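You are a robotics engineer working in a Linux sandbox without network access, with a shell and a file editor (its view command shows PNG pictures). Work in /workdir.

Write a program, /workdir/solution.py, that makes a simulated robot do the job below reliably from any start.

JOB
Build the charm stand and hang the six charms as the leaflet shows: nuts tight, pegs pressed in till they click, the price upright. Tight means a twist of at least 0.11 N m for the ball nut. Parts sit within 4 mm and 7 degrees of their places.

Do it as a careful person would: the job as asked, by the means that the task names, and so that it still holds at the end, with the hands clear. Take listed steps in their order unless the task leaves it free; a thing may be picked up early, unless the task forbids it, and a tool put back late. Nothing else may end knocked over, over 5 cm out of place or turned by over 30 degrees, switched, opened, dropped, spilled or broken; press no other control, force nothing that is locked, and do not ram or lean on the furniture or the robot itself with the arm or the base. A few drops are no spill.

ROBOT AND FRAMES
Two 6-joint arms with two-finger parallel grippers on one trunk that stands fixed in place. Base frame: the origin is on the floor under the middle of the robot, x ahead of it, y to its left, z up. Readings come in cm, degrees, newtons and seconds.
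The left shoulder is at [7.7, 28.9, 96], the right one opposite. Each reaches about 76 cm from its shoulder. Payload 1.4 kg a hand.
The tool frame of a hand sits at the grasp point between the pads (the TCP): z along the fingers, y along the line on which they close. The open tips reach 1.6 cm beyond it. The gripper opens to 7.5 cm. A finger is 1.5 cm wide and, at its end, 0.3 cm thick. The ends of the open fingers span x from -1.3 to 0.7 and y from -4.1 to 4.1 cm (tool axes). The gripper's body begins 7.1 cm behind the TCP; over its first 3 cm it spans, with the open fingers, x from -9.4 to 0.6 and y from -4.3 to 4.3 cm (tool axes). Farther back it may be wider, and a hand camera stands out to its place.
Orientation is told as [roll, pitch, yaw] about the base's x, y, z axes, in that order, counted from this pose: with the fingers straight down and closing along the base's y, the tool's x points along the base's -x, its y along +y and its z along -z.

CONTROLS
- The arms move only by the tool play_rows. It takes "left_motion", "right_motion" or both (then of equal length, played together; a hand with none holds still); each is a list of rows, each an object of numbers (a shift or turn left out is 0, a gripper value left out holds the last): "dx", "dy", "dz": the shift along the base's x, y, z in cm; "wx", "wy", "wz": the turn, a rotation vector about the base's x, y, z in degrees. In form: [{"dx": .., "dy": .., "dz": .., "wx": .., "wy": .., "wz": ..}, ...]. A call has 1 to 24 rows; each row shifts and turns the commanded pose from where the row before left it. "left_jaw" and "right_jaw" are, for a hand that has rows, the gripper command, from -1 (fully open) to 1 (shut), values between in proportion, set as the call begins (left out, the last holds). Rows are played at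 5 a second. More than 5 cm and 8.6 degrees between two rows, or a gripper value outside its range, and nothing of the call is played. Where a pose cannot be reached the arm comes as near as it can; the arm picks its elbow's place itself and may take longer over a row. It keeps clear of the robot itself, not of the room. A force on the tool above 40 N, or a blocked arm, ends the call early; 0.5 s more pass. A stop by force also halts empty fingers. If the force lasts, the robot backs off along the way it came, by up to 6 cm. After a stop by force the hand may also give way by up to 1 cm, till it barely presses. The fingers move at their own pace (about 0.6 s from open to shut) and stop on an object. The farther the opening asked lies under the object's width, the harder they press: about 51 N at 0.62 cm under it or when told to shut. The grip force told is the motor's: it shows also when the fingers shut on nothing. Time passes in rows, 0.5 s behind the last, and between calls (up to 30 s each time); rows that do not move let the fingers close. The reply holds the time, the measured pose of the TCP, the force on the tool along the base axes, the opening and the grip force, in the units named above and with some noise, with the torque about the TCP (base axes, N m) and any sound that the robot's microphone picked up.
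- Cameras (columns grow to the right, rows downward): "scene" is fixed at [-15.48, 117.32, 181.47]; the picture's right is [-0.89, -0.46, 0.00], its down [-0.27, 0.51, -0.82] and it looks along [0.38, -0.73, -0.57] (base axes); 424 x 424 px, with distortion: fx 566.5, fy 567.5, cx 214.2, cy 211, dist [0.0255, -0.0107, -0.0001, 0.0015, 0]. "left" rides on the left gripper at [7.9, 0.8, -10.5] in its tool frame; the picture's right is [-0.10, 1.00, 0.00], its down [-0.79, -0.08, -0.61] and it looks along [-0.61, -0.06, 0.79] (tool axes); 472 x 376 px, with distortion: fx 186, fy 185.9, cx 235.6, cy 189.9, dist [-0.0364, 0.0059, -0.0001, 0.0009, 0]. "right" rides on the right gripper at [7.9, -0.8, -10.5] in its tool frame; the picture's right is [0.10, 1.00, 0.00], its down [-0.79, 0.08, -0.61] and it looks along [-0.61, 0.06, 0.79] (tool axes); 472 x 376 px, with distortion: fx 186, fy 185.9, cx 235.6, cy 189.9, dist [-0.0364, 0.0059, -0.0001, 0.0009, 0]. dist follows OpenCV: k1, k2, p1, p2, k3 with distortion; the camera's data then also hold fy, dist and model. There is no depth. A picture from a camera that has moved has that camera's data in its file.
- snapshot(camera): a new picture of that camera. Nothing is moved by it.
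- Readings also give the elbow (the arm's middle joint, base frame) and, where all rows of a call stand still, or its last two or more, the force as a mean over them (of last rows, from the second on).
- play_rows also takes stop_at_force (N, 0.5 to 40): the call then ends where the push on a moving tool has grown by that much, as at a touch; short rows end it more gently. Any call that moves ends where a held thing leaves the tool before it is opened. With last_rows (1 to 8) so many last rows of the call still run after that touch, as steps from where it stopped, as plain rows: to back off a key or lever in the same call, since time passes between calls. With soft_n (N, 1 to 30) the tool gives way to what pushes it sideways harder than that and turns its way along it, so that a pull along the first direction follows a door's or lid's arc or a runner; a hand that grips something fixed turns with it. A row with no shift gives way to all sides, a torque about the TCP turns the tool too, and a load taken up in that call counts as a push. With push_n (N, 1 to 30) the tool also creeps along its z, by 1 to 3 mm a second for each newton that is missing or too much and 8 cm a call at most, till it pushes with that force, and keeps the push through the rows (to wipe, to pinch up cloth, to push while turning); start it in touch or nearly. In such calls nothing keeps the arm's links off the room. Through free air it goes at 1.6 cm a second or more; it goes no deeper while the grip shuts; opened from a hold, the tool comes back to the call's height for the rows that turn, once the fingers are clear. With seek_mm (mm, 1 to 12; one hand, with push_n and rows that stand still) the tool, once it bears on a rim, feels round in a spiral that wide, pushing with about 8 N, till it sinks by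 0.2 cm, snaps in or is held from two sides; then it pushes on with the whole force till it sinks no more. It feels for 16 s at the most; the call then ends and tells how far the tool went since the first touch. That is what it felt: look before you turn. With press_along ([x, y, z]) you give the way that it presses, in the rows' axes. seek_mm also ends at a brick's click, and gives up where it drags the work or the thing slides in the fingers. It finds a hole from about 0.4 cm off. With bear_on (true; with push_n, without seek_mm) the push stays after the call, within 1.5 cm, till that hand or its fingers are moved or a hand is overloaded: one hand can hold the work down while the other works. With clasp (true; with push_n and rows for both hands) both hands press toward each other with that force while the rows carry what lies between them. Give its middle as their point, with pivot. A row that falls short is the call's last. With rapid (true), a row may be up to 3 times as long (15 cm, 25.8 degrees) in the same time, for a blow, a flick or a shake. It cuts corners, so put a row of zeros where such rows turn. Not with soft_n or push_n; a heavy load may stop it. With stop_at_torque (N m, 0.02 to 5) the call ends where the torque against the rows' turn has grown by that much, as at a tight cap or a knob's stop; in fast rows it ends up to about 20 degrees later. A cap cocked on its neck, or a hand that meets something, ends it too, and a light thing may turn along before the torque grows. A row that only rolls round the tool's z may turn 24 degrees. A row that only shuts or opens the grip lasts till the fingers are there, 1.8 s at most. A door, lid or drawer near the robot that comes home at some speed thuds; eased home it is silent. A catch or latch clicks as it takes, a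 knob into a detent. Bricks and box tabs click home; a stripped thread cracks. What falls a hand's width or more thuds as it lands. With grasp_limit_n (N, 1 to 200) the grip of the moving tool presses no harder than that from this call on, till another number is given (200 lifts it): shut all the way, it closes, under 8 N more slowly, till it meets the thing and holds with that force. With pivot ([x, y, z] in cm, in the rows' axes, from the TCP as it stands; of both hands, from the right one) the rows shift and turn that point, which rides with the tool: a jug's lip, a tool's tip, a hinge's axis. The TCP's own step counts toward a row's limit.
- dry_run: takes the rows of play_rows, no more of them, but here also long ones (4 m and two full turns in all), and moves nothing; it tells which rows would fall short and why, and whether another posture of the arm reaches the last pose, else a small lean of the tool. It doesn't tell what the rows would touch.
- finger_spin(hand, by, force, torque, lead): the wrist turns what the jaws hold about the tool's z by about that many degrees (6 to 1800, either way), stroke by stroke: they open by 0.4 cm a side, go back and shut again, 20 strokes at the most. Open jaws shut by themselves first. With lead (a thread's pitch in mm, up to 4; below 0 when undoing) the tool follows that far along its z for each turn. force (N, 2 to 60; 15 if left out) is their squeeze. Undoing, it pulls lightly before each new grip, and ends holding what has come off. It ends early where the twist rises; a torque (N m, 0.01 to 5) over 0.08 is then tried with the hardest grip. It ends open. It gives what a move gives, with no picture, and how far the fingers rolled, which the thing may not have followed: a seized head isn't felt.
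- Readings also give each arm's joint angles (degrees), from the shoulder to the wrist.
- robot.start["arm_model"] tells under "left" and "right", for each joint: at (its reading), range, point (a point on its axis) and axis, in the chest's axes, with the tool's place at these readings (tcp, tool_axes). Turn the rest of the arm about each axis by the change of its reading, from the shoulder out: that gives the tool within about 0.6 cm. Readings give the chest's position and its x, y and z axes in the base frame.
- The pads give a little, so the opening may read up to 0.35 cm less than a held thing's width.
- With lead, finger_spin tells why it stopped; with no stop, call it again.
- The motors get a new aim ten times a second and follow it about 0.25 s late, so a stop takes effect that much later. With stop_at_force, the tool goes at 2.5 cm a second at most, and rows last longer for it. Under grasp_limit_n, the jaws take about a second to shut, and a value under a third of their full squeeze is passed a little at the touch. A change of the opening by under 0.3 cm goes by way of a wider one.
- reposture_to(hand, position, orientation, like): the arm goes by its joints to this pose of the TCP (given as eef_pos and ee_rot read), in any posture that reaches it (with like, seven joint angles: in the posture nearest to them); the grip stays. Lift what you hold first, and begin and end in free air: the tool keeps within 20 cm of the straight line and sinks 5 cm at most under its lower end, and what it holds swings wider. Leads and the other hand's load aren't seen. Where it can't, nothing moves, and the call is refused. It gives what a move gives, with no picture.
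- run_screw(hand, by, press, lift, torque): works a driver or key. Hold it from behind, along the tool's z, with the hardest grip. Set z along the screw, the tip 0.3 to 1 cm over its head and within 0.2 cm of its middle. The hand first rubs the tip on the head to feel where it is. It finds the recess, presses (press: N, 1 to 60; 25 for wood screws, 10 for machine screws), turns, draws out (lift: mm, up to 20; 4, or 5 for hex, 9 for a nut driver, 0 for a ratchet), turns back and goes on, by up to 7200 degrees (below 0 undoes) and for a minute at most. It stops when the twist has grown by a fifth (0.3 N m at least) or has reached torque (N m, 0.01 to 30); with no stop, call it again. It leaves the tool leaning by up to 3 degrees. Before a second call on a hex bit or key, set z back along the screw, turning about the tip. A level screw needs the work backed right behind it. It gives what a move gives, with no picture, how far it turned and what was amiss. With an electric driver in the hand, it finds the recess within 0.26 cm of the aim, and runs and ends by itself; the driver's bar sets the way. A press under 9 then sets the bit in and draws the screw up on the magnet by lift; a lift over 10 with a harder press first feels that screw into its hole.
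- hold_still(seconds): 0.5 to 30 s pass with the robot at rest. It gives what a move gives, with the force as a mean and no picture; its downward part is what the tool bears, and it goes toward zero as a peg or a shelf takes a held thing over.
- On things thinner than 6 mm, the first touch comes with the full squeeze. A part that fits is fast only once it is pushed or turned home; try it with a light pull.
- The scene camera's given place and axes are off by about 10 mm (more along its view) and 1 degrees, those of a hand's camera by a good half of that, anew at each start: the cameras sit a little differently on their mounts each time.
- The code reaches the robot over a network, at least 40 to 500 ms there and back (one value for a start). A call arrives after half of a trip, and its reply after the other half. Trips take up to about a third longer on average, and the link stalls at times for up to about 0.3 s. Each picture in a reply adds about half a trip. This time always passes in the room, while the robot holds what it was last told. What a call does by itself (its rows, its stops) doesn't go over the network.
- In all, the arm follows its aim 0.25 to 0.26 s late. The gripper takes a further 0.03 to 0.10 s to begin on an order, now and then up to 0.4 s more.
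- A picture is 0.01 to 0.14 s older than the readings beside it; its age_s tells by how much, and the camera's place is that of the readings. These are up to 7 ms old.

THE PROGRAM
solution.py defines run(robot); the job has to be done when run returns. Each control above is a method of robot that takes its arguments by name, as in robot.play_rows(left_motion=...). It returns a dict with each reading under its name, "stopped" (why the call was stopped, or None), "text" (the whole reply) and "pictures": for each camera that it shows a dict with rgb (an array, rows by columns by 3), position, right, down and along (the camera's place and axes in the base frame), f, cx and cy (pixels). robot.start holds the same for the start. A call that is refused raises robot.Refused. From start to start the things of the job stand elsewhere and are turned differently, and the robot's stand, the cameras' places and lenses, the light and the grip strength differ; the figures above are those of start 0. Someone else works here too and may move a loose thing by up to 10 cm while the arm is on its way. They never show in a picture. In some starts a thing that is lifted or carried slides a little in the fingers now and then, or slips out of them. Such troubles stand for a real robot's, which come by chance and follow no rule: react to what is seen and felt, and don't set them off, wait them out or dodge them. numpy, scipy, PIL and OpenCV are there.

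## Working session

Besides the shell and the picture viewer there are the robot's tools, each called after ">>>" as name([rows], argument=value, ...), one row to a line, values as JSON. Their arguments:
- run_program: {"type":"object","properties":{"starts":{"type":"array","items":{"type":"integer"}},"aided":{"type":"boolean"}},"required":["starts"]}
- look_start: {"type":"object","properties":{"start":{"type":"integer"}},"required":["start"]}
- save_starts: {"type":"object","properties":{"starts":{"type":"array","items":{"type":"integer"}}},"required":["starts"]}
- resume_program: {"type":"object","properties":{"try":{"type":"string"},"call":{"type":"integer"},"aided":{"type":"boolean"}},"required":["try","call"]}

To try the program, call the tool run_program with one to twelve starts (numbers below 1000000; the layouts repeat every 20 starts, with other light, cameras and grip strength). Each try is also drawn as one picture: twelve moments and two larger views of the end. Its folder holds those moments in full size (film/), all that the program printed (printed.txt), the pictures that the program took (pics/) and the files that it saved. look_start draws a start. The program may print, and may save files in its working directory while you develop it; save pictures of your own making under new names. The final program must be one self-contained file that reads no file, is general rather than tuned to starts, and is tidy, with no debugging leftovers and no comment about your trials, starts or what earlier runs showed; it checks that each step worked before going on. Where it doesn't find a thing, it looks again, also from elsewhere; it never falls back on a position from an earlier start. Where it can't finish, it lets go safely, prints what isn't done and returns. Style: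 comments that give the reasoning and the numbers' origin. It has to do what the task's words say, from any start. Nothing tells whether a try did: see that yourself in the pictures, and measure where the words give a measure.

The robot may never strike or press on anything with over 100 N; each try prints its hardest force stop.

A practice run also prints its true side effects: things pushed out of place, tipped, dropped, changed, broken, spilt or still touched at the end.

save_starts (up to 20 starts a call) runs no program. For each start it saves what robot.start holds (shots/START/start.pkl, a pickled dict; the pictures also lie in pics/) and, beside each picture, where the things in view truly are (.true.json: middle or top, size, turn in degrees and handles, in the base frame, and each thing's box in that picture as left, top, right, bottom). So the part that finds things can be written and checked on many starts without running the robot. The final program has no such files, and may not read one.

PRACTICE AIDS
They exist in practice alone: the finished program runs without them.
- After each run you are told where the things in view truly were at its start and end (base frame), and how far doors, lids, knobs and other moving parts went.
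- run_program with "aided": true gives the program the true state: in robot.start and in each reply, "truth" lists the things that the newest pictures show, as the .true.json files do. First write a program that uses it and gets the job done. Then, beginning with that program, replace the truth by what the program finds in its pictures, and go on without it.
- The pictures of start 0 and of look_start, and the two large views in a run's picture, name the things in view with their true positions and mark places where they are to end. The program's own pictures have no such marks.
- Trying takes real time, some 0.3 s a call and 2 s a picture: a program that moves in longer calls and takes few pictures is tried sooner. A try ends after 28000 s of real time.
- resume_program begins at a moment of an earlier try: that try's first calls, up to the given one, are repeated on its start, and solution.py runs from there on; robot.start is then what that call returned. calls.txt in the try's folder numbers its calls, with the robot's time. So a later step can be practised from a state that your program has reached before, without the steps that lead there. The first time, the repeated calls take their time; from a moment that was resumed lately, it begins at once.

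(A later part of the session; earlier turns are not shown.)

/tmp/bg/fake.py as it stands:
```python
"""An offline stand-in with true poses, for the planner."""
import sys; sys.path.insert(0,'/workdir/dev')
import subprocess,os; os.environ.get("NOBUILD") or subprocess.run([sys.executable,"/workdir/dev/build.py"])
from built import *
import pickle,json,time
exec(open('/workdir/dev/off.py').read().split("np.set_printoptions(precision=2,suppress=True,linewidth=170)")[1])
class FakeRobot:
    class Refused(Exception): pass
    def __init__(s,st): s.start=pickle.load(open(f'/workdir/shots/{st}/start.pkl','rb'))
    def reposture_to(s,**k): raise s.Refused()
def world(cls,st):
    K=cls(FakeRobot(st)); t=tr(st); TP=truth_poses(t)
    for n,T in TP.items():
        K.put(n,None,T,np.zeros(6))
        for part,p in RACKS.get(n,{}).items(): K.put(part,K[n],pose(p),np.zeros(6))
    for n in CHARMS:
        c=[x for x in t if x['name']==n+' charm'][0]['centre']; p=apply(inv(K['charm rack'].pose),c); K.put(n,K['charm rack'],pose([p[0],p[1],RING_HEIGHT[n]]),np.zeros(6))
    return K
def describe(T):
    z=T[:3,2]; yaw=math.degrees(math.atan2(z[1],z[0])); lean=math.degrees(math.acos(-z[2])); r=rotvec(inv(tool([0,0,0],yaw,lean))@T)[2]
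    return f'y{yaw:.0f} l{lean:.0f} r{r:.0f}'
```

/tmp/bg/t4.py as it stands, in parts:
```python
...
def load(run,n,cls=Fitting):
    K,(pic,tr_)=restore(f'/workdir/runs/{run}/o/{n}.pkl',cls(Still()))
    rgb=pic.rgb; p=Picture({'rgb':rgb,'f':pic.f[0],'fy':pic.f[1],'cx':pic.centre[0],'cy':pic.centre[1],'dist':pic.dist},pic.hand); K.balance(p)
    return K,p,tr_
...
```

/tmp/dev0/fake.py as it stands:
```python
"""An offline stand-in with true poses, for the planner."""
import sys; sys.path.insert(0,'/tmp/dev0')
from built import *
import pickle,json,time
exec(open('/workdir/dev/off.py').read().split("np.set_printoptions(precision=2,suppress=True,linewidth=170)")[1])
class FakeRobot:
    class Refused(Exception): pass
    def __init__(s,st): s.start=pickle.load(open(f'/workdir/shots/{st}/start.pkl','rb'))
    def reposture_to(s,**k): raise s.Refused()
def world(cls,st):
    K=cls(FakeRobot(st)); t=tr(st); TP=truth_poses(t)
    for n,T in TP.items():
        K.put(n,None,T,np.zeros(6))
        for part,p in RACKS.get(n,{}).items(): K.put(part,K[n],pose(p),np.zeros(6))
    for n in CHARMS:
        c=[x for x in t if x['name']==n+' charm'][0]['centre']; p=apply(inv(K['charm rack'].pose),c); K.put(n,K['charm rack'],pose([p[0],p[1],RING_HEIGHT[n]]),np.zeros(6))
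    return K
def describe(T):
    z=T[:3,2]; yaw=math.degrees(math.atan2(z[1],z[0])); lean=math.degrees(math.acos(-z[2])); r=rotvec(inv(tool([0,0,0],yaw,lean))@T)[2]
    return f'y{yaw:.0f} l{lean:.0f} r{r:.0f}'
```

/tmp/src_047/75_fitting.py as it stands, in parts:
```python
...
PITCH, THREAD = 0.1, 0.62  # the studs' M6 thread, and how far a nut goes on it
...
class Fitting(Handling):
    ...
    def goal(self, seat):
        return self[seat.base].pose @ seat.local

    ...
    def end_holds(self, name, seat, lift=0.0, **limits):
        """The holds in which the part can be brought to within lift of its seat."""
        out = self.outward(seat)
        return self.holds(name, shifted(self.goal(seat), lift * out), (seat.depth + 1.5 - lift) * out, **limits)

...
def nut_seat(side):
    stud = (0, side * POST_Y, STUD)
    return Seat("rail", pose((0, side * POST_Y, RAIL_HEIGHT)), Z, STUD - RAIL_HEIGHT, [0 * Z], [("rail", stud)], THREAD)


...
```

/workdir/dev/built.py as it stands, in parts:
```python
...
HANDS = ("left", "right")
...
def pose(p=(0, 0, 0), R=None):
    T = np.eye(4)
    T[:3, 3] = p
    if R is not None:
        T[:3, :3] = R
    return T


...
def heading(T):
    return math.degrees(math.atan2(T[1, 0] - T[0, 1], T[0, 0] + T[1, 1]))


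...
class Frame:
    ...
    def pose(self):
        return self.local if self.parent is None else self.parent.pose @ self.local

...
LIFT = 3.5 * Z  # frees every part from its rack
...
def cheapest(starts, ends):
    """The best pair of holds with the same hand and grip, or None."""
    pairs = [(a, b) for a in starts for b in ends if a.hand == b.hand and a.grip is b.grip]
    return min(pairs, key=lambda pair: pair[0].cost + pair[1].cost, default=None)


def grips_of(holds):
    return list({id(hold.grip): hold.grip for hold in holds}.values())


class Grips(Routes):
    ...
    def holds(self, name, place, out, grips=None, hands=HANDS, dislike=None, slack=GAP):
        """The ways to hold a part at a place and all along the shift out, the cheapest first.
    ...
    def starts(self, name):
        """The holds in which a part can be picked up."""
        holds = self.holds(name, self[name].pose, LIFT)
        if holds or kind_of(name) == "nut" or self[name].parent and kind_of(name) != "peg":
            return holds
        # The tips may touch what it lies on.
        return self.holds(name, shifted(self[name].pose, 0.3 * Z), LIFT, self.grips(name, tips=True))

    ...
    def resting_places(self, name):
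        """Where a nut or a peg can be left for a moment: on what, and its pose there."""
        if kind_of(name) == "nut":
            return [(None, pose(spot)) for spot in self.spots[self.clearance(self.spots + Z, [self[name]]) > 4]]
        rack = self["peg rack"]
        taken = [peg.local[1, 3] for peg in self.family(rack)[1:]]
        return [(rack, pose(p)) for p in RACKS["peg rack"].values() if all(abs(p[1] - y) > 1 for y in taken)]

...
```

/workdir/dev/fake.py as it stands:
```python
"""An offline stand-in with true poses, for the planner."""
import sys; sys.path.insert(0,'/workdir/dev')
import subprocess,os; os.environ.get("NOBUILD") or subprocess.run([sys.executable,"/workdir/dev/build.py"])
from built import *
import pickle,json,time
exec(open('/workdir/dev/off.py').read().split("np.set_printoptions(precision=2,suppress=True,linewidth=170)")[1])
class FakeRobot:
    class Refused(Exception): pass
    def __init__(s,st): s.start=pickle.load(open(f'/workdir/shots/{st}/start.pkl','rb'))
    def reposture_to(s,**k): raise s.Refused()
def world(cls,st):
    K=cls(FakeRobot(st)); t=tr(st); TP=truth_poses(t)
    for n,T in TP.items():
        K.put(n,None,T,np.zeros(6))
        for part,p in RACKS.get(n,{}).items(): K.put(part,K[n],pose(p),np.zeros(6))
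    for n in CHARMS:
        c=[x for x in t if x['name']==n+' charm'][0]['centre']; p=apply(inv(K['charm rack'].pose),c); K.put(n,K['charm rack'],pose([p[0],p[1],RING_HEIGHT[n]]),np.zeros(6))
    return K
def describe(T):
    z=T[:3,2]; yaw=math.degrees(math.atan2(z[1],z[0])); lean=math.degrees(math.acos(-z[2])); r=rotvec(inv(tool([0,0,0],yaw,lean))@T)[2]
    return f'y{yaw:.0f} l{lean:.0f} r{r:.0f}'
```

```bash
cd /workdir; cat src/60_grips.py; cat src/70_handling.py
```

```text
# ---------------------------------------------------------------- choosing grips
# The stand is near the end of the arms' reach, so a grip that lifts a part often can't fit
# it. All grips are tried at both ends, and where none does for both, the part changes hands.

Grip = namedtuple("Grip", "pose width cost forced", defaults=[False])  # the tool's pose in the part's frame
Hold = namedtuple("Hold", "cost hand grip turn approach")              # a grip on the part, turned in itself
GAP = 2.0    # the fingers come and go this much wider than the part
APPROACH = 4.0
LIFT = 3.5 * Z  # frees every part from its rack
CHANGE = 2.0    # what a change of hands costs, against the strain of a hold


def grips_at(point, axis, width, cost=0.0, depths=(0.0,)):
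    """All grips that close along an axis, with the point that far beyond the middle of the pads."""
    for y, z, depth in itertools.product((axis, -axis), circle(axis, 72 if 0 < abs(axis[2]) < 0.5 else 36)[0], depths):
        R = np.column_stack([np.cross(y, z), y, z])
        yield Grip(pose(point - R @ [-0.35 + 0.45 * depth, 0, depth], R), width, cost + 0.5 * depth)


def spins(axis, count):
    return np.array([pose(R=rot(axis * 360 * i / count)) for i in range(count)])


# Where each kind of part may be held: point, closing axis, width, cost and depths. From the front the
# header is held by its upper rear and lower front edge, so that the lower finger slopes up over the pegs.
GRIP_PLACES = {
    "post": [((0, 0, z), Y, 1.8, cost, (0.0, 0.7, 1.2)) for z, cost in ((4, 0), (5.5, 0), (6.6, 0.1), (7.5, 0.2), (11.9, 0.6))],
    "rail": [((0, y, 1.6), X, 1.8, abs(y) / 8, (0.6,)) for y in (0, 3.5, -3.5)]
    + [((0, y, 1.2), Z, RAIL_HEIGHT, abs(y) / 4) for y in (0, 2, -2)],
    "nut": [((0, 0, 1.3), Y, 2.6, 0, (1.1,)), ((0, 0, 1.55), rot(15 * X) @ Y, 2.6, 2, (1.1,))],
    "price": [((0, 0, 3.6), Y, 6.0, 0.5, (0.3,)), ((0, 0, 3.8), X, 0.5, 0, (0.6,))]
    + [((0, y, 3.4), X, 0.5, 0.5, (0.6,)) for y in (2, -2)],
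    "header": [((0, y, 3.3), X, 1.0, abs(y) / 5, (0.4,)) for y in (0, 4.6, -4.6)]
    + [((0, y, HEADER_HEIGHT / 2), rot(20 * Y) @ Z, 4.57, abs(y) / 5, (0.7,)) for y in (0, 1.5, -1.5)],
    "peg": [((x, 0, 0), Y, 1.4, cost, (1.15,)) for x, cost in ((-4.3, 0), (-4.65, 1))],
    "charm": [((0, 0, 0), rot(tilt * X) @ Y, 2 * RING, abs(tilt) / 12, (0.6,)) for tilt in (0, 24, -24)]
    + [((0, 0, -3.5), X, 0.8, 1, (0.6,))],
}
# A part that has fallen flat can only be pinched with the very tips, a charm at its widest.
TIP_PLACES = {"post": [((0, 0, z), Y, 1.8, 0, (1.2,)) for z in (2, 9.5)], "peg": [((-4.2, 0, 0), Y, 1.4, 0, (1.35,))],
              "rail": [((0, 0, 1.2), Z, RAIL_HEIGHT, 0, (1.1,))], "price": [((0, 0, 2.4), Y, 6.0, 0, (1.5,))],
              "header": [((0, y, HEADER_HEIGHT / 2), Z, HEADER_HEIGHT, abs(y) / 5, (1.3,)) for y in (0, 2, -2)],
              **{name: [((0, 0, z), Y, 2 * y, 0, (1.35,))] for name, outline in charm_outlines().items()
                 for y, z in [max(map(tuple, outline))]}}
# The turns that leave a part looking the same.
SYMMETRY = {"post": spins(Z, 4), "rail": spins(Z, 1), "nut": spins(Z, 24), "price": spins(Z, 1),
            "header": spins(Z, 1), "peg": spins(X, 24), "charm": spins(Z, 2)}


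def strain(spare):
    """The cost of a posture that is that near to the end of a joint's range."""
    return np.maximum(1 - spare / 25, 0) ** 2 * 3


def cheapest(starts, ends):
    """The best pair of holds with the same hand and grip, or None."""
    pairs = [(a, b) for a in starts for b in ends if a.hand == b.hand and a.grip is b.grip]
    return min(pairs, key=lambda pair: pair[0].cost + pair[1].cost, default=None)


def grips_of(holds):
    return list({id(hold.grip): hold.grip for hold in holds}.values())


class Grips(Routes):
    """Finds the grips that reach, and the chain of them from where a part is to where it goes."""

    def __init__(self, robot):
        super().__init__(robot)
        self.known_grips = {}
        self.whim = 0.0                # after a failure, chance has this much say in the choice of a hold
        self.spots = np.zeros((0, 3))  # places on the table that are known to be free

    def grips(self, name, tips=False):
        """The grips in which nothing but the pads touches the part."""
        shape = self[name].shape
        if (shape, tips) not in self.known_grips:
            part = Obstacles([(shape, np.eye(4))])
            places = TIP_PLACES[name if name in CHARMS else kind_of(name)] if tips else GRIP_PLACES[kind_of(name)]
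            self.known_grips[shape, tips] = [
                grip._replace(forced=tips) for place in places for grip in grips_at(*place)
                if part.room(self.gripper("left", grip.pose, grip.width + 0.5)) > 0.12
                and part.room(self.gripper("left", grip.pose, 0)[:1]) > 0.7]
        return self.known_grips[shape, tips]

    def holds(self, name, place, out, grips=None, hands=HANDS, dislike=None, slack=GAP):
        """The ways to hold a part at a place and all along the shift out, the cheapest first.

        There has to be room for the fingers to open by slack. A forced grip, which is taken already or
        the last resort, needs less to spare."""
        grips = grips or self.grips(name)
        turns = SYMMETRY[kind_of(name)]
        others = self.obstacles(HANDS, [self[name]])
        part = Obstacles([(self[name].shape, place)])
        poses = (place @ turns)[None] @ np.array([grip.pose for grip in grips])[:, None]
        corners = np.vstack([apply(T, shape.corners) for shape, T in self.gripper("left", np.eye(4), 3)])
        above = (poses[..., 2, :3] @ corners.T).min(-1) + poses[..., 2, 3] > TABLE
        found = []
        for hand in hands:
            q = self.aim_at(hand, poses)
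            spare = np.minimum(leeway(q), leeway(self.aim_at(hand, pose(out) @ poses)))
            costs = strain(spare) + strain((q[..., 2] - JOINT_MIN[2]) / 2) + (dislike(hand, poses) if dislike else 0)
            for grip, row, cost, fine in zip(grips, poses, costs, spare * above):
                fine = fine > (2 if grip.forced else 7)
                for i in np.flatnonzero(fine)[np.argsort(cost[fine])[:10]]:
                    room, approach = self.way_in(hand, row[i], grip, slack, out, others, part)
                    if approach is not None:
                        total = cost[i] + grip.cost + 4 * (1 - room) ** 2 + self.whim * self.random.random()
                        found.append(Hold(total, hand, grip, turns[i], approach))
                        break
        return sorted(found, key=lambda hold: hold.cost)

    def starts(self, name):
        """The holds in which a part can be picked up."""
        holds = self.holds(name, self[name].pose, LIFT)
        if holds or kind_of(name) == "nut" or self[name].parent and kind_of(name) != "peg":
            return holds
        # The tips may touch what it lies on.
        return self.holds(name, shifted(self[name].pose, 0.3 * Z), LIFT, self.grips(name, tips=True))

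    def way_in(self, hand, T, grip, slack, out, others, part):
        """The room that the open hand has at T, and the best shift by which to come and go, if there is one."""
        opening, least = min(grip.width + slack, OPEN), -0.05 if grip.forced else 0.2
        room = others.room(self.arm(hand, self.aim_at(hand, T), opening))
        if room > least:
            shut = [others.room(self.gripper(hand, shifted(T, shift), grip.width)) for shift in (out, 0)]
            room = min(room, shut[0], shut[1] + 0.1)
        if room > least:
            for approach in (-T[:3, 2], unit(unit(out) - T[:3, 2]), unit(out)):
                approach = APPROACH * unit(approach - (approach @ T[:3, 1]) * T[:3, 1])
                steps = [self.gripper(hand, shifted(T, share * approach), opening) for share in (0.4, 1)]
                if norm(approach) > 1 and leeway(self.aim_at(hand, shifted(T, approach))) > 15 * least and all(
                        others.room(step) > room - 0.1 and part.room(step) > least * slack for step in steps):
                    return room, approach
        return 0, None

    def meeting(self, name, giver, given, taken, margin):
        """Where in the air the other hand can take the part over with the grip taken, or None."""
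        taker = OTHER[giver]

        part = Obstacles([(self[name].shape, np.eye(4))])
        for hand, still, other in ((giver, given, taken), (taker, taken, given)):
            holding = Obstacles(self.gripper(hand, still.pose, still.width))
            if holding.room(self.gripper(OTHER[hand], other.pose, other.width)) < margin:
                return None
            for back in (0, 1.5, APPROACH):
                step = self.gripper(OTHER[hand], other.pose @ pose(-back * Z), min(other.width + GAP, OPEN))
                if holding.room(step) < margin or part.room(step) < margin / 2:
                    return None
        places = np.tile(np.eye(4), (2500, 1, 1))
        places[:, :3, :3] = Rotation.random(len(places), random_state=self.random).as_matrix()
        places[:, :3, 3] = self.random.uniform([34, -12, 86], [52, 12, 108], (len(places), 3))
        places = places @ pose(-given.pose[:3, 3])
        postures = [self.aim_at(hand, places @ grip.pose @ pose(-back * Z))
                    for back in (0, APPROACH) for hand, grip in ((giver, given), (taker, taken))]
        spare = np.min([leeway(q) for q in postures], 0)
        others = self.obstacles(HANDS, [self[name]])
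        for i in np.argsort(-spare)[:min((spare > 8).sum(), 12)]:
            arms = self.arm(giver, postures[0][i], given.width), self.arm(taker, postures[1][i], OPEN)
            if others.room([*arms[0], *arms[1], (self[name].shape, places[i])], 3) > 2.5 and all(
                    Obstacles(a[:2]).room(b, 3) > 2.5 for a, b in (arms, arms[::-1])):
                return places[i]
        return None

    def passes(self, name, starts, ends, dearest=np.inf, margin=0.8):
        """The cheapest start, and a grip and place at which the other hand takes over for one of the ends."""
        pairs = [(a, b) for a in starts for b in ends if a.hand != b.hand and a.cost + b.cost < dearest]
        turns = SYMMETRY[kind_of(name)]
        for start, end in sorted(pairs, key=lambda pair: pair[0].cost + pair[1].cost)[:3000]:
            for turn in turns[::math.ceil(len(turns) / 4)]:
                taken = end.grip._replace(pose=turn @ end.grip.pose)
                place = self.meeting(name, start.hand, start.grip, taken, margin)
                if place is not None:
                    return start, taken, place
        return None

    def resting_places(self, name):
        """Where a nut or a peg can be left for a moment: on what, and its pose there."""
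        if kind_of(name) == "nut":
            return [(None, pose(spot)) for spot in self.spots[self.clearance(self.spots + Z, [self[name]]) > 4]]
        rack = self["peg rack"]
        taken = [peg.local[1, 3] for peg in self.family(rack)[1:]]
        return [(rack, pose(p)) for p in RACKS["peg rack"].values() if all(abs(p[1] - y) > 1 for y in taken)]

    def relay(self, name, starts, ends):
        """A start, and a hold and a place at which it can be set down and taken up again for one of the ends."""
        best = np.inf, None
        for base, local in self.resting_places(name):
            place = base.pose @ local if base else local
            pairs = [cheapest(holds, self.holds(name, place, LIFT, grips_of(holds))) if holds else None for holds in (starts, ends)]
            if all(pairs):
                cost = sum(hold.cost for pair in pairs for hold in pair)
                best = min(best, (cost, (*pairs[0], (base, local))), key=lambda pair: pair[0])
        return best[1]

    def chain_of(self, name, starts, ends):
        """The hold to begin with, and the first change of grip after it with its place, if one is needed."""
        direct = cheapest(starts, ends)
        if kind_of(name) in ("nut", "peg"):  # they are too small for four fingers
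            found = None if direct else self.relay(name, starts, ends)
        else:
            found = self.passes(name, starts, ends, direct[0].cost + direct[1].cost - CHANGE if direct else np.inf)
        if found or direct:
            return found or (direct[0], None, None)
        found = starts and starts[0].grip.forced and self.passes(name, starts, ends, margin=0.45)
        # There and back again, by way of any grip from which an end can be taken.
        for i, hand in itertools.product(self.random.permutation(len(self.grips(name)))[:150], HANDS):
            if found:
                return found
            middle = [Hold(0, hand, self.grips(name)[i], None, None)]
            found = self.passes(name, middle, [end for end in ends if end.hand != hand][:5]) and self.passes(name, starts[:5], middle)
        found = found or self.passes(name, starts, ends, margin=0.3)
        if not found:
            raise Failed("no way to hold it")
        return found
# ---------------------------------------------------------------- taking and passing parts

# The posts are a loose fit. Each is apt to lean sideways, lean back and rise by about this much.
WOBBLE = np.array([[0, 0, 0, 1.2, 0, 0], [0, 0, 0, 0, 2.0, 0], [0, 0, 0.15, 0, 0, 0]])
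SEATED = np.array([0.03, 0.03, 0.05, 0.4, 0.4, 0.7])  # how exactly a part lies in its seat
AT_REST = {"post": np.array([0.035, 0.035, 0.03, 0.12, 0.12, 2.5]), "rail": np.array([0.05, 0.05, 0.03, 0.08, 0.4, 0.2])}


class Handling(Looking):
    """Picks parts up and passes them from hand to hand."""

    def __init__(self, robot):
        super().__init__(robot)
        self.homes = {}  # the parts that are on the stand, and the poses that they should have there
        self.held = {}   # each hand's width round its part
        self.flaws = []  # what has to be left imperfect
        self.origins = {}  # on what each part was, and where, before it was picked up

    def holder(self, name):
        return next((hand for hand in HANDS if self[name].parent is self.tools[hand]), None)

    def grip_on(self, name):
        return Grip(inv(self[name].local), self.width[self.holder(name)], 0, True)

    def jostle(self, thing, by):
        """Allows for a thing's having been pushed by about that much, with all that it stands on."""
        root = self.root(thing)
        if root.name in LOOSE:
            self.doubt(root, ON_TABLE * by)
        if thing.name in self.homes and thing.name != "price":
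            self.sway(self.frame() if "rail" in self.homes else [thing], min(by / 0.45, 0.9))

    def frame(self):
        return [self[name] for name in self.homes if kind_of(name) in AT_REST]

    def sway(self, parts, share):
        """Renews that share of the doubt about how the posts stand. Each takes its end of the rail along."""
        for part in parts:
            self.fade(part, self.homes[part.name], math.sqrt(1 - share ** 2))
            self.doubt(part, AT_REST[kind_of(part.name)] * share)
        for post in [part for part in parts if part.name != "rail"]:
            for wobble in WOBBLE * share:
                mode = np.zeros(len(self.cov))
                mode[post.rows] = wobble
                if "rail" in self.homes:
                    top = (carry(pose(-POST * Z)) @ wobble)[:3]
                    turn = np.degrees(np.cross(np.sign(post.local[1, 3]) * Y, top)) / (2 * POST_Y)
                    mode[self["rail"].rows] = [*top / 2, *turn + wobble[4] / 2 * Y]
                self.cov += np.outer(mode, mode)

    def rest(self):
        """Left alone, the posts stand upright on their shoulders."""
        for part in self.frame():
            self.put(part.name, part.parent, self.homes[part.name], AT_REST[kind_of(part.name)])

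    def settle(self, hand, T, within, tries=3):
        """Goes to T, and again while the tool comes to rest too far off. Returns by how much it is off."""
        for _ in range(tries):
            self.move(hand, T)
            miss = gap(self.tools[hand].pose, T)[0]
            if miss < within:
                break
            if miss > 0.7:
                self.resync(hand)
        return miss

    def clasp(self, name, hand, grip):
        """Shuts the fingers on a part, which then rides on this hand."""
        self.jaws(hand, 0, grasp_limit_n=200)
        log("  clasp", name, hand, self.width[hand], "of", grip.width)  #D
        # Round a peg they read 0.15 cm less than its head; more means that their tips have the rack's ribs.
        most = grip.width + (-0.03 if kind_of(name) == "peg" else 0.4)
        if kind_of(name) == "peg" and self.width[hand] > most:
            self.jaws(hand, grip.width + GAP)
            self.withdraw(hand, -0.35 * self[name].pose[:3, 0])
            self.jaws(hand, 0)
        self.jostle(self[name], 0.2)
        if not max(grip.width - 0.4, 0.12) < self.width[hand] < most:
            raise Failed("the fingers missed it")
        self.held[hand] = self.width[hand]
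        # The pads have squared the part and brought it to their middle.
        G = inv(self[name].pose) @ self.tools[hand].pose
        axis = grip.pose[:3, 1]
        G = turned(G, np.degrees(np.cross(G[:3, 1], axis)), G[:3, 3])
        G = shifted(G, axis * (axis @ (grip.pose[:3, 3] - G[:3, 3])))
        self.put(name, self.tools[hand], inv(G), np.zeros(6))
        self.loosen(name, 2.5 if kind_of(name) == "peg" else 1)  # a round head rolls and swivels between the pads

    def feel(self, name):
        """Makes sure that a part is still between the fingers."""
        hand = self.holder(name)
        if self.width[hand] < max(self.held[hand] - 0.45, 0.08):
            self.forget(name)
            raise Failed("it has slipped out")

    def loosen(self, name, by):
        """Allows for a held part's having slid or swivelled between the pads."""
        thing = self[name]
        A = carry(inv(thing.local)) * IN_FINGERS * by
        self.cov[thing.rows, thing.rows] += A @ A.T

    def reach_in(self, name, hand, grip, approach, slack=GAP):
        """Brings the open hand round a part, by way of a look from the shift approach."""
        def target():
            return self[name].pose @ grip.pose

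        def check():
            before = target()
            self.look(hand)
            log("  CHECK", name, self[name].seen, self[name].agreement)  #D
            if gap(before, target())[0] > 1.5:
                raise Failed("it has been moved")

        self.travel(hand, shifted(target(), approach), grip.width + slack)
        check()
        self.exits[hand] = approach
        self.move(hand, shifted(target(), 0.5 * approach))
        check()
        if self.settle(hand, target(), 0.25) > 0.7:
            raise Failed("the fingers don't get round it")
        log("  at grip", (inv(target()) @ self.tools[hand].pose)[:3, 3], rotvec(inv(target()) @ self.tools[hand].pose))  #D

    def pick(self, name, hold):
        hand, grip = hold.hand, hold.grip._replace(pose=hold.turn @ hold.grip.pose)
        rack, local = self[name].parent, self[name].local
        self.origins[name] = rack, local
        self.reach_in(name, hand, grip, hold.approach)
        try:
            self.clasp(name, hand, grip)
        except Failed:
            if self.width[hand] < 0.12:
                self.forget(name)
            elif rack and kind_of(name) == "peg" and self.width[hand] < 1:
                # They have its shaft, so it has tipped over the rack's edge and has its head on the table.
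                self.put(name, rack, pose((-2.85, local[1, 3], 0.7), rot(-30 * Y)) @ pose(4.2 * X), [0.3, 0.05, 0.05, 0, 3, 2])
            raise
        low = self[name].pose
        self.exits[hand] = LIFT
        self.withdraw(hand, LIFT)
        self.look(hand)
        rise = self[name].pose[2, 3] - low[2, 3]
        log("  PICKED", name, self[name].seen, self[name].agreement, rise)  #D
        if rack and self.width[hand] < 0.08:
            self.put(name, rack, local, 3 * IN_RACK)
            raise Failed("it has slipped out")
        self.feel(name)
        if rise < 0.9 and rack:
            # It has slid far down the fingers and is still in its slot, so it is put back.
            self.withdraw(hand, -rise * Z, 0.4)
            self.jaws(hand, grip.width + GAP)
            self.put(name, rack, local, 3 * IN_RACK)
            raise Failed("it has slid in the fingers")
        if rise < 2.6:
            self.withdraw(hand, LIFT - rise * Z)

    def grab(self, name, hold, force, slack=GAP):
        """Takes hold of a part that stays where it is."""
        self.reach_in(name, hold.hand, hold.grip._replace(pose=hold.turn @ hold.grip.pose), hold.approach, slack)
        self.jaws(hold.hand, 0, grasp_limit_n=force)
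        self.jostle(self[name], 0.3)
        if abs(self.width[hold.hand] - hold.grip.width) > 0.5:
            raise Failed("the fingers missed it")

    def leave(self, hand, approach, slack=GAP):
        """Opens the fingers and draws them away from the stand."""
        self.ease(hand)
        self.jaws(hand, self.width[hand] + slack, grasp_limit_n=200)
        self.exits[hand] = approach
        self.withdraw(hand, approach)
        del self.exits[hand]
        self.busy.discard(hand)
        self.jostle(self["plinth"], 0.3)
        self.rest()

    def hand_over(self, name, grip, place):
        giver = self.holder(name)
        taker = OTHER[giver]
        self.travel(giver, place @ inv(self[name].local))
        self.feel(name)
        self.look(giver)
        self.reach_in(name, taker, grip, -APPROACH * (place @ grip.pose)[:3, 2])
        self.clasp(name, taker, grip)
        self.jaws(giver, self.width[giver] + GAP)
        self.exits[giver] = -APPROACH * self.tools[giver].pose[:3, 2]
        self.withdraw(giver, self.exits[giver])
        self.exits.clear()
        self.look(taker)
        self.park(giver)

    def set_down(self, name, hold, base, local):
        hand = hold.hand

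        def above(height):
            return shifted((base.pose @ local if base else local) @ hold.turn, height * Z) @ inv(self[name].local)

        self.travel(hand, above(2.0))
        self.feel(name)
        for height in (0.9, 0.3):
            self.look(hand)
            self.settle(hand, above(height), 0.12)
        self.move(hand, above(-0.2), pace=0.4, free=False)
        self.ease(hand)
        self.jaws(hand, self.width[hand] + GAP)
        self.put(name, base, local if base else flat(*self[name].pose[:2, 3], 0), [0.3, 0.3, 0, 0, 0, 0])
        self.withdraw(hand, hold.approach)
        self.look(hand)
        self.park(hand)

    def lay_down(self, hand):
        """Lets go of the hand's load where it lies lowest on a free part of the table."""
        obstacles, back = self.obstacles([hand]), inv(self.tools[hand].pose)
        load = [(thing.shape, back @ thing.pose) for thing in self.load(hand)]
        options = []
        for spot, *angles in itertools.product(self.spots[::2], range(-90, 91, 30), range(0, 91, 15), range(-90, 91, 30)):
            T = tool(spot, *angles)
            part = [(shape, T @ local) for shape, local in load]
            heights = [apply(B, shape.corners)[:, 2] for shape, B in part + self.gripper(hand, T, self.width[hand] + GAP)]
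            rise = TABLE + 0.4 - np.concatenate(heights).min()
            options.append((heights[0].mean() + rise, shifted(T, rise * Z)))
        for _, T in sorted(options, key=lambda option: option[0]):
            q = self.aim_at(hand, T)
            if leeway(q) > 8 and obstacles.room(self.arm(hand, q, OPEN)[:3] + [(shape, T @ local) for shape, local in load]) > 0.3:
                self.travel(hand, shifted(T, LIFT))
                self.withdraw(hand, -LIFT, 0.6)
                self.jaws(hand, self.width[hand] + GAP)
                self.forget(self.load(hand)[0].name)
                return self.withdraw(hand, 2 * LIFT)
        raise Failed("no room to lay it down")
```

```bash
cd /workdir; cat dev/t4.py; ls runs/047_start314/ runs/047_start315 | grep -v "^o$" | tr '\n' ' '; grep "DRAWN" runs/047_start314/log.txt runs/047_start315/log.txt | cut -c1-300; awk -F'[][|]' '$2>=322 && $2<=345' runs/047_start314/log.txt | cut -c1-250 | tail -n 14; echo; awk -F'[][|]' '$2>=155 && $2<=178' runs/047_start315/log.txt | cut -c1-250 | tail -n 14
```

```text
from fake import *
L.quiet=True
def load(run,n,cls=Fitting):
    K,(pic,tr_)=restore(f'/workdir/runs/{run}/o/{n}.pkl',cls(Still()))
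    rgb=pic.rgb; p=Picture({'rgb':rgb,'f':pic.f[0],'fy':pic.f[1],'cx':pic.centre[0],'cy':pic.centre[1],'dist':pic.dist},pic.hand); K.balance(p)
    return K,p,tr_
if __name__=='__main__':
    run=sys.argv[1]; ns=list(map(int,sys.argv[2:]))
    K0,p0,_=load(run,ns[0]); h=p0.hand
    for n in ns:
        K,p,t=load(run,n)
        A=copy.deepcopy(K0); A.read(h,K.q[h],K.width[h]); A.cov*=0.0; A.cov+=1e-8*np.eye(len(A.cov))
        A.surprise=lambda th:np.zeros((6,6))
        A.doubt(A.joints[h],[.5,.5,.5,2,2,2])
        for th in A.things.values():
            if th.under(A.tools[h]): A.doubt(th,[.2,.2,.2,2,2,2])
        o=A.joints[h].offset.copy(); A.fit(p,list(A.things.values())); A.fit(p,list(A.things.values()))
        print(n,'doff',A.joints[h].offset-o,'cmd-read',K.command[h]-K.q[h],'q',K.q[h].round(),'agree',round(A['plinth'].agreement,2),[x['centre'] for x in t if 'plinth' in x['name']])
runs/047_start314/: calls.txt ck_butterfly.pkl ck_cloud.pkl ck_draw.pkl ck_flower.pkl ck_header.pkl ck_house.pkl ck_left_nut_on.pkl ck_left_nut_tight.pkl ck_left_post.pkl ck_peg_1.pkl ck_peg_2.pkl ck_peg_3.pkl ck_peg_4.pkl ck_peg_5.pkl ck_peg_6.pkl ck_plinth.pkl ck_price.pkl ck_rail.pkl ck_right_post.pkl ck_stand_upright.pkl ck_star.pkl ck_survey.pkl ck_tree.pkl film film.png log.txt pics printed.txt solution.py trace.txt  runs/047_start315: calls.txt ck_butterfly.pkl ck_cloud.pkl ck_draw.pkl ck_flower.pkl ck_header.pkl ck_house.pkl ck_left_post.pkl ck_peg_1.pkl ck_peg_2.pkl ck_peg_3.pkl ck_peg_4.pkl ck_peg_5.pkl ck_peg_6.pkl ck_plinth.pkl ck_price.pkl ck_rail.pkl ck_right_nut_on.pkl ck_right_nut_tight.pkl ck_right_post.pkl ck_stand_upright.pkl ck_star.pkl ck_survey.pkl ck_tree.pkl film film.png log.txt pics printed.txt solution.py trace.txt runs/047_start315/log.txt:[62|85] DRAWN plinth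 [ 66.11 -16.14] 3.81 [ 64.11 -15.14] -2.19 [ 64.48 -15.33] -1.6 []
runs/047_start315/log.txt:[461|851] DRAWN kit rack [51.84  8.75] 5.16 [49.34  7.89] 11.16 [49.65  7.99] 11.02 []
runs/047_start315/log.txt:[488|896] DRAWN plinth [ 62.61 -14.99] -8.43 [ 61.61 -14.99] -14.43 [ 62.74 -14.98] -10.94 []
runs/047_start315/log.txt:[545|976] DRAWN plinth [ 62.58 -14.99] -11.18 [ 61.58 -14.99] -14.18 [ 62.61 -15.  ] -11.05 []
runs/047_start315/log.txt:[620|1076] DRAWN plinth [ 62.53 -14.46] -11.73 [ 61.53 -14.46] -14.73 [ 61.78 -14.59] -15.24 []
runs/047_start315/log.txt:[768|1291] DRAWN plinth [ 61.83 -13.8 ] -14.32 [ 60.83 -13.8 ] -17.32 [ 61.08 -13.96] -17.32 []
[331|700] DONE left nut tight 682 s cpu 54
[331|700] CHECKPOINT left_nut_tight call 331
[331|700] STEP right nut on
[331|700] FAILED start_nut ('nut 1',) no way to hold it start_nut>fetch>chain_of
[336|709] LOOK 95 left 
[337|709]    strayed? charm rack 0.56 0.12 (1.9893521605736955, 12.00253383597053)
[337|709]    strayed? nut 1 0.22 0.68 (8.275944580281344, 0.04769603524724237)
[337|709] LOOK 96 right nut1:0.15/13
[340|719]    strayed? charm rack 0.66 0.47 (0.4282241881906592, 0.06967858751660663)
[340|719] LOOK 97 left 
[341|719]    strayed? peg rack 0.47 0.51 (0.1205239547771736, 0.5867583052325086)
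[341|719]    strayed? charm rack 0.44 0.64 (0.17171605292104372, 0.004997624126729169)
[341|719] LOOK 98 right price:0.55/11 peg0:0.33/12 peg2:0.47/19 peg3:0.41/17 peg4:0.47/17 peg5:0.58/19 rail:0.56/39
[341|719] FAILED start_nut ('nut 1',) no way to hold it start_nut>fetch>chain_of

[165|230] DONE rail 164 s cpu 27
[165|230] CHECKPOINT rail call 165
[165|230] STEP left nut on
[165|230] FAILED start_nut ('nut 0',) no way to hold it start_nut>fetch>chain_of
[170|241]    strayed? kit rack 0.22 0.17 (0.89081719926238, 0.5268784354382503)
[170|241] LOOK 64 left kitrack:0.19/36
[171|241]    strayed? kit rack 0.43 0.07 (0.3061082185670268, 0.7372930281114967)
[171|241] LOOK 65 right kitrack:0.57/28
[175|256]    strayed? peg rack 0.46 0.39 (0.42060115383003777, 0.42539062313612297)
[175|256]    strayed? charm rack 0.31 0.36 (0.4108932415232436, 1.1671263738903654)
[175|256] LOOK 66 left header:0.57/21 peg3:0.50/8 peg4:0.38/8 peg5:0.38/8
[176|256]    strayed? peg rack 0.67 0.53 (0.10128113959079402, 0.20638640493146268)
[176|256] LOOK 67 right 
[176|256] FAILED start_nut ('nut 0',) no way to hold it start_nut>fetch>chain_of
```

```bash
cd /workdir; cat > /tmp/n1.py <<'E'
import sys; sys.path.insert(0,'/workdir/dev')
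from t4 import *
for run,n,name,side in (('047_start314',98,'nut 1',-1),('047_start315',67,'nut 0',1)):
    K,p,t=load(run,n,Job)
    seat=nut_seat(side)
    print(run,'nut',K[name].pose[:3,3].round(1),'plinth',K['plinth'].pose[:2,3].round(1),round(heading(K['plinth'].pose),1),'goal',K.goal(seat)[:3,3].round(1))
    st=K.starts(name); en=K.end_holds(name,seat,lift=THREAD)
    print(' starts',len(st),{h:sum(x.hand==h for x in st) for h in HANDS},'ends',len(en),{h:sum(x.hand==h for x in en) for h in HANDS})
    print(' spots',len(K.spots),K.spots[:,:2].round().tolist())
    print(' rest',[l[:2,3].round().tolist() for _,l in K.resting_places(name)])
    for base,local in K.resting_places(name):
        print('   ',local[:2,3].round(),[ (len(K.holds(name,local,LIFT,grips_of(h))), bool(cheapest(h,K.holds(name,local,LIFT,grips_of(h))))) if h else None for h in (st,en)])
E
time NOBUILD=1 python3 /tmp/n1.py 2>&1 | tail -n 60; grep -n "spots" src/*.py; cat src/75_fitting.py
```

```text
047_start314 nut [ 79.2 -20.5  74. ] plinth [55.5 -5. ] 1.5 goal [ 58.1 -19.1  90.7]
 starts 0 {'left': 0, 'right': 0} ends 123 {'left': 35, 'right': 88}
 spots 8 [[30.0, -15.0], [30.0, -11.0], [31.0, -7.0], [31.0, -3.0], [31.0, 1.0], [32.0, 5.0], [32.0, 9.0], [32.0, 13.0]]
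 rest [[30.0, -15.0], [30.0, -11.0], [31.0, -7.0], [31.0, -3.0], [31.0, 1.0], [32.0, 5.0], [32.0, 9.0], [32.0, 13.0]]
    [ 30. -15.] [None, (78, True)]
    [ 30. -11.] [None, (79, True)]
    [31. -7.] [None, (83, True)]
    [31. -3.] [None, (84, True)]
    [31.  1.] [None, (84, True)]
    [32.  5.] [None, (84, True)]
    [32.  9.] [None, (84, True)]
    [32. 13.] [None, (84, True)]
047_start315 nut [44.1 16.9 74. ] plinth [ 64.2 -15.4] -2.5 goal [67.  -1.2 90.8]
 starts 79 {'left': 52, 'right': 27} ends 66 {'left': 33, 'right': 33}
 spots 8 [[39.0, -21.0], [39.0, -17.0], [39.0, -13.0], [38.0, -9.0], [38.0, -5.0], [38.0, -1.0], [38.0, 3.0], [37.0, 7.0]]
 rest [[39.0, -21.0], [39.0, -17.0], [39.0, -13.0], [38.0, -9.0], [38.0, -5.0], [38.0, -1.0], [38.0, 3.0], [37.0, 7.0]]
    [ 39. -21.] [(81, True), (0, False)]
    [ 39. -17.] [(98, True), (0, False)]
    [ 39. -13.] [(102, True), (0, False)]
    [38. -9.] [(104, True), (0, False)]
    [38. -5.] [(104, True), (0, False)]
    [38. -1.] [(104, True), (0, False)]
    [38.  3.] [(104, True), (0, False)]
    [37.  7.] [(104, True), (0, False)]
src/45_finding.py:41:        spots = np.array([[(x - 0.2, y + dy, z) for dy in (-0.8, -0.4, 0, 0.4, 0.8) for z in (2.2, 2.6, 3.0)]
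src/45_finding.py:43:        return np.array([self.colour_at(pic, apply(rack, spots), M[name]).reshape(6, -1).mean(1) for name in CHARMS])
src/60_grips.py:72:        self.spots = np.zeros((0, 3))  # places on the table that are known to be free
src/60_grips.py:180:            return [(None, pose(spot)) for spot in self.spots[self.clearance(self.spots + Z, [self[name]]) > 4]]
src/65_looking.py:221:        self.spots = apply(self["rail"].pose, np.outer(np.arange(-14, 15, 4), Y))
src/70_handling.py:214:        for spot, *angles in itertools.product(self.spots[::2], range(-90, 91, 30), range(0, 91, 15), range(-90, 91, 30)):
src/77_seeking.py:120:            spots = places - lowest(local) * Z
src/77_seeking.py:121:            spots = spots[np.min([pic.lookup(apply(back, spots)[None], material)[0] for pic, back in sights], 0) > 0.25]
src/77_seeking.py:122:            for angle in range(0, 1 if kind_of(name) == "nut" else 360, 8) if len(spots) else ():
src/77_seeking.py:123:                poses = np.tile(pose(R=rot(angle * Z)) @ local, (len(spots), 1, 1))
src/77_seeking.py:124:                poses[:, :3, 3] += spots
# ---------------------------------------------------------------- putting parts in

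# Where a part goes: on which thing, its pose there, the way out and how deep it goes in.
# Each of its leading points, the tips, has a mouth: a point on some thing.
# Let go there, it settles by so much.
Seat = namedtuple("Seat", "base local out depth tips mouths settles", defaults=[0.0])
HOVER = 0.5
PITCH, THREAD = 0.1, 0.62  # the studs' M6 thread, and how far a nut goes on it
DROP = RING - 0.24 - 0.4  # a ring of 0.24 cm wire sinks by this much onto a peg of 0.4 cm radius
HANG = 1.8   # how far from the rail the leaflet shows the charms
CATCH = 0.1  # about how far off its middle a chamfered hole still takes a part


class Fitting(Handling):
    """Brings a part to its seat and feels it in."""

    def goal(self, seat):
        return self[seat.base].pose @ seat.local

    def outward(self, seat):
        return self[seat.base].pose[:3, :3] @ seat.out

    def offsets(self, name, seat):
        """From each mouth to its tip."""
        return apply(self[name].pose, seat.tips) - [apply(self[thing].pose, point) for thing, point in seat.mouths]

    def heights(self, name, seat):
        return self.offsets(name, seat) @ self.outward(seat)

    def tool_for(self, name, seat, height, aside=0):
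        """The tool's pose that has the tips that far before their mouths."""
        goal = self.goal(seat)
        mouths = [apply(self[thing].pose, point) for thing, point in seat.mouths]
        shift = np.mean(mouths - apply(goal, seat.tips), axis=0) + height * self.outward(seat) + aside
        return shifted(goal, shift) @ inv(self[name].local)

    def end_holds(self, name, seat, lift=0.0, **limits):
        """The holds in which the part can be brought to within lift of its seat."""
        out = self.outward(seat)
        return self.holds(name, shifted(self.goal(seat), lift * out), (seat.depth + 1.5 - lift) * out, **limits)

    def fetch(self, name, seat, **limits):
        """Gets the part into a hand that can fit it, and returns that hold."""
        ends = self.end_holds(name, seat, **limits)
        # A grip with which the step has just failed is given up readily, a new one reluctantly.
        for bias in (4 * self.whim, -1, -5, -9, -99, -99):
            hand, fitting = self.holder(name), []
            if hand:
                starts = [Hold(0, hand, self.grip_on(name), np.eye(4), None)]
                if hand in limits.get("hands", HANDS):
                    fitting = self.end_holds(name, seat, **{**limits, "grips": [starts[0].grip], "hands": [hand]})
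            else:
                starts = self.starts(name)
            start, change, place = self.chain_of(name, starts, ends + [end._replace(cost=end.cost + bias) for end in fitting])
            log("PLAN", name, start.hand, start.cost, start.grip.pose[:3, 3], start.grip.pose[:3, 2], type(change).__name__, [end.cost for end in fitting])  #D
            if not hand:
                self.pick(name, start)
            elif not change:
                self.relabel(name, inv(fitting[0].turn))
                return fitting[0]
            elif isinstance(change, Hold):
                self.set_down(name, change, *place)
            else:
                self.hand_over(name, change, place)
        raise Failed("no grip for its place")

    def tip_motions(self, name, seat):
        """How each tip moves with each joint."""
        hand = self.holder(name)
        _, points, axes = self.joints[hand].links(self.q[hand])
        return [np.radians(np.cross(axes, tip - points)).T for tip in apply(self[name].pose, seat.tips)]

    def landing(self, name, seat, error):
        """Where the tips will meet their mouths, and how that changes with each joint.

        From above they come by the shoulder alone, which is the smoothest joint."""
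        out, motions, places = self.outward(seat), [], []
        for J, offset in zip(self.tip_motions(name, seat), self.offsets(name, seat) - error):
            way = J[:, 1] if out[2] > 0.7 else out
            project = np.eye(3) - np.outer(way, out) / (way @ out)
            motions.append(project @ J)
            places.append(project @ offset)
        return np.vstack(motions), np.array(places)

    def line_up(self, name, seat, height, error, within=0.06):
        """Inches the tips in line with their mouths, and that far before them."""
        hand, out = self.holder(name), self.outward(seat)
        # The height matters less. A degree of tilt matters as much as 0.3 mm, and more on a long part.
        weight = max(0.03, 0.006 * self[name].shape.solids[0][2])
        # A nearly straight arm can't be lengthened by a little without swinging far aside.
        care = 0.3 if out[2] > 0.7 else 0.3 * min((self.q[hand][2] - BEND) / 45, 1) ** 2
        for attempt in range(10):
            J, places = self.landing(name, seat, error)
            high = (self.offsets(name, seat) - error) @ out - height
            log("    line", places.ravel(), high)  #D
            J = np.vstack([J, care * out @ self.tip_motions(name, seat), weight * jacobian(hand, self.q[hand])[3:]])
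            tilt = weight * rotvec(self[name].pose @ inv(self.goal(seat)))
            step = surest_step(J, np.hstack([places.ravel(), care * high, tilt]), self.q[hand])
            lined = np.linalg.norm(places, axis=1).max() < within * (1 + attempt / 6)
            if not step.any() or lined and -0.25 < high.mean() < (0.5 if out[2] > 0.7 else 0.2) and norm(tilt) < 0.15:
                return
            self.inch(hand, step)

    def dip(self, name, seat, by):
        """Lowers the part by the shoulder, with the other joints braced against the touch."""
        hand, J = self.holder(name), np.mean(self.tip_motions(name, seat), axis=0)
        self.inch(hand, np.eye(6)[1] * by / -J[2, 1], -0.5 * np.tanh(J[2] / 0.1))

    def bear_down(self, name, seat, error):
        """Lowers the tips to 0.7 cm past their mouths, or till they bear on the rims with a newton, and rubs them there."""
        told = (self.offsets(name, seat) - error)[:, 2].max()
        for _ in range(3):
            # Tips that are still high may only have been held back by the shoulder's friction.
            step = told + 0.7 + 0.5 * max((self.offsets(name, seat) - error)[:, 2].max() - 0.1, 0) * (told < 0)
            if step < 0.12:
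                break
            self.dip(name, seat, step)
            told = -0.7
        self.wiggle(self.holder(name))

    def guesses(self, name, seat, count=500):
        """Errors that the estimate of the tips may have, most of all along each camera's sight."""
        thing = self[name]
        J = np.vstack([thing.pose[:3, :3] @ (carry(pose(-np.asarray(tip))) @ self.relative(self[base], thing))[:3]
                       for tip, (base, _) in zip(seat.tips, seat.mouths)])
        errors = self.random.multivariate_normal(np.zeros(len(J)), 0.5 * J @ self.cov @ J.T, count).reshape(count, -1, 3)
        sights = unit([apply(thing.pose, seat.tips).mean(0) - eye.pose[:3, 3] for eye in self.eyes.values()])
        return errors + self.random.normal(size=(count, 1, 5)) @ np.vstack([0.11 * sights, 0.06 * np.eye(3)])

    def bring(self, name, seat, height):
        """Carries the part to that far before its opening."""
        hand, before = self.holder(name), self.goal(seat)
        self.travel(hand, self.tool_for(name, seat, height))
        self.feel(name)
        self.look(hand)
        self.exits[hand] = (seat.depth + 1) * self.outward(seat)
        if gap(before, self.goal(seat))[0] > 1.5:
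            raise Failed("the stand has been moved")

    def hover(self, name, seat):
        """Brings the part to its opening, and the other hand's camera to where it sees that best."""
        other = OTHER[self.holder(name)]
        self.bring(name, seat, 1.8)
        self.watch(other, self[name], self[seat.base], seat.tips)
        self.look(other)

    def review(self, name, seat, by=0.1):
        """Looks with both cameras at a part that may have pushed the stand by that much, and returns its offsets."""
        self.feel(name)
        self.jostle(self[seat.mouths[0][0]], by)
        self.loosen(name, 0.25)
        self.glance()
        return self.offsets(name, seat)

    def peck(self, name, seat, error):
        """Lowers the tips past their mouths. Returns which went in; unless all did, it rises again."""
        self.bear_down(name, seat, error)
        offsets = self.review(name, seat)
        # A part that sticks in the mouth looks much like one on the rim, so that gets a second nudge.
        if -0.42 < (offsets - error)[:, 2].max() < -0.15:
            self.dip(name, seat, 0.5)
            self.wiggle(self.holder(name))
            offsets = self.review(name, seat)
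        sunk = ((offsets - error)[:, 2] < -0.36) & (np.linalg.norm(offsets[:, :2], axis=1) < 0.9)
        if not sunk.all():
            self.dip(name, seat, -HOVER - 0.2)
            self.rest()
        return sunk, offsets

    def enter(self, name, seat, probe):
        """Probes with the part until it goes into its opening, and returns how far aside it then seems to be.

        Each miss rules out the errors with which it would have gone in, and tells the rim's height.
        After three misses the other hand looks from elsewhere."""
        hand, out = self.holder(name), self.outward(seat)

        def chance(misses):
            """That a tip goes in when it lands so far off."""
            return np.exp(-0.5 * (np.linalg.norm(np.cross(misses, out), axis=-1) / CATCH) ** 2)

        self.move(hand, self.tool_for(name, seat, HOVER + 0.2))
        for attempt in range(9):
            if attempt in (3, 6):
                self.doubt(self[name], [0.15, 0.15, 0.15, 0, 0, 0])
                self.watch(OTHER[hand], self[name], self[seat.base], seat.tips, anew=True)
                self.look(OTHER[hand])
            if attempt % 3 == 0:
                self.glance()
                errors = self.guesses(name, seat)
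                odds, near = np.ones(len(errors)), chance(errors[:, None] - errors).min(-1)
            best = near[(near @ odds).argmax()] * odds
            error = np.tensordot(best / best.sum(), errors, 1)
            self.line_up(name, seat, HOVER, error)
            log("  lined", self.offsets(name, seat).ravel(), self.uncertainty(self[name], self[seat.base], seat.tips[0])[:3], "elbow", self.q[hand][2])  #D
            landing = self.landing(name, seat, error)[1] + error
            sunk, offsets = probe(name, seat, error)
            log("PECK", name, attempt, sunk, error.ravel(), offsets.ravel(), truth(name.split()[0])[:2])  #D
            if sunk.all():
                return offsets.mean(0) - (offsets.mean(0) @ out) * out
            caught = chance(landing - errors)
            odds *= np.where(sunk, caught + 0.05, 1 - 0.8 * caught).prod(1)
            odds *= np.exp(-0.5 * (((offsets - errors) @ out)[:, ~sunk].min(1) / (0.06 * (1 + attempt % 3))) ** 2) + 0.01
        raise Failed("it doesn't go in")

    def let_go(self, name, seat, hold, slack=GAP, short=0.0):
        """Leaves the part that far short of its seat, draws the hand away and sees whether the part has stayed."""
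        self.homes[name] = seat.local
        self.put(name, self[seat.base], shifted(seat.local, short * seat.out), SEATED)
        self.leave(hold.hand, hold.approach, slack)
        self.doubt(self[name], np.r_[np.abs(seat.out) * 0.3, 0, 0, 0])
        self.glance()
        log("PLACED", name, self[name].seen, self[name].agreement, (inv(seat.local) @ self[name].local)[:3, 3], rotvec(inv(seat.local) @ self[name].local), truth(name.split()[0])[:2], truth("plinth"))  #D
        self.rest()
        if self[name].seen > 15 and self[name].agreement < 0.2 and kind_of(name) != "peg":
            del self.homes[name]
            self.forget(name)
            raise Failed("it hasn't stayed")

    def sink(self, name, seat, hold, aside):
        """Lowers a part that has entered, with a light push at the end. Its weight does the last millimetres."""
        self.move(hold.hand, self.tool_for(name, seat, -seat.depth, aside), pace=0.5, free=False)
        for _ in range(2):
            self.push({hold.hand: (-3 * self.outward(seat), apply(self[name].pose, seat.tips).mean(0))})
            heights = self.review(name, seat, 0.15)[:, 2]
            log("  sunk", heights + seat.depth)  #D
            if heights.max() < 0.45 - seat.depth:
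                return self.let_go(name, seat, hold)
            self.wiggle(hold.hand)
        raise Failed("it sticks")

    def tilted(self, seat, side, angle):
        """The seats of a part's two tips when it is tilted by an angle, so that the one on that side leads."""
        order = (0, 1) if side == "left" else (1, 0)
        tilt = turned(seat.local, (order[0] - order[1]) * angle * X, seat.local[:3, 3])
        return [seat._replace(local=tilt, tips=[seat.tips[k]], mouths=[seat.mouths[k]]) for k in order]

    def install(self, name, seat):
        hold = self.fetch(name, seat)
        self.hover(name, seat)
        self.sink(name, seat, hold, self.enter(name, seat, self.peck))

    def bridge(self, name, seat):
        """Both studs are seldom met at once, so the rail is tilted and goes on one after the other."""
        hold = self.fetch(name, seat)
        ends = self.tilted(seat, OTHER[hold.hand], 2.8)  # by 1.4 cm over its length
        self.hover(name, ends[0])
        self.enter(name, ends[0], self.peck)
        # The first post now leans wherever the rail goes.
        post = ends[0].mouths[0][0]
        home = self.homes.pop(post)
        try:
            self.doubt(self[post], 1.5 * WOBBLE.sum(0))
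            self.watch(OTHER[hold.hand], self[name], self[seat.base], ends[1].tips)
            aside = self.enter(name, ends[1], self.peck)
        finally:
            self.homes[post] = home
        self.rest()
        self.sink(name, seat, hold, aside)

    def slot_in(self, name, seat):
        """The slot is only 1 mm longer than the board, so one corner goes in first, and then against the slot's end."""
        hold = self.fetch(name, seat)
        corner = self.tilted(seat, hold.hand, 6)[0]
        (base, end), = corner.mouths
        inward = -np.sign(end[1]) * Y
        corner = corner._replace(mouths=[(base, end + 0.6 * inward)])
        self.hover(name, corner)
        aside = self.enter(name, corner, self.peck)
        # Aiming 0.7 cm past the end presses on it with about a newton, too little to move the stand.
        inward = self[base].pose[:3, :3] @ inward
        aside = aside - (aside @ inward + 0.7) * inward
        self.move(hold.hand, self.tool_for(name, corner, -0.5, aside - 0.6 * inward), pace=0.3, free=False)
        self.sink(name, seat, hold, aside)


def post_seat(side):
    hole = (POST_X, side * POST_Y, PLINTH_TOP)
    return Seat("plinth", pose(hole), Z, TENON, [-TENON * Z], [("plinth", hole)])


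def rail_seat(left, right):
    return Seat("plinth", pose((POST_X, 0, PLINTH_TOP + POST)), Z, STUD, [POST_Y * Y, -POST_Y * Y],
                [(post, (POST + STUD) * Z) for post in (left, right)])


def nut_seat(side):
    stud = (0, side * POST_Y, STUD)
    return Seat("rail", pose((0, side * POST_Y, RAIL_HEIGHT)), Z, STUD - RAIL_HEIGHT, [0 * Z], [("rail", stud)], THREAD)


def price_seat():
    return Seat("plinth", pose((SLOT_X, 0, PLINTH_TOP - SLOT_DEPTH)), Z, SLOT_DEPTH, [3 * Y, -3 * Y],
                [("plinth", (SLOT_X, y, PLINTH_TOP)) for y in (3, -3)])


def peg_seat(i):
    hole = (-0.9, peg_y(i), PEG_Z)
    return Seat("rail", pose(hole), -X, PIN, [PIN * X], [("rail", hole)])


def charm_seat(i):
    """The ring round the middle of its peg; its mouth is the peg's head."""
    return Seat("rail", pose((-0.9 - HANG, peg_y(i), PEG_Z)), -X, -PEG_END - HANG, [0 * X],
                [("rail", (-0.9 + PEG_END, peg_y(i), PEG_Z))], -DROP)


def header_seat():
    return Seat("rail", pose(RAIL_HEIGHT * Z), Z, DOWEL, [(0, y, -DOWEL) for y in (DOWEL_Y, -DOWEL_Y)],
                [("rail", (0, y, RAIL_HEIGHT)) for y in (DOWEL_Y, -DOWEL_Y)])
real	0m11.590s
user	0m11.433s
sys	0m0.060s
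```

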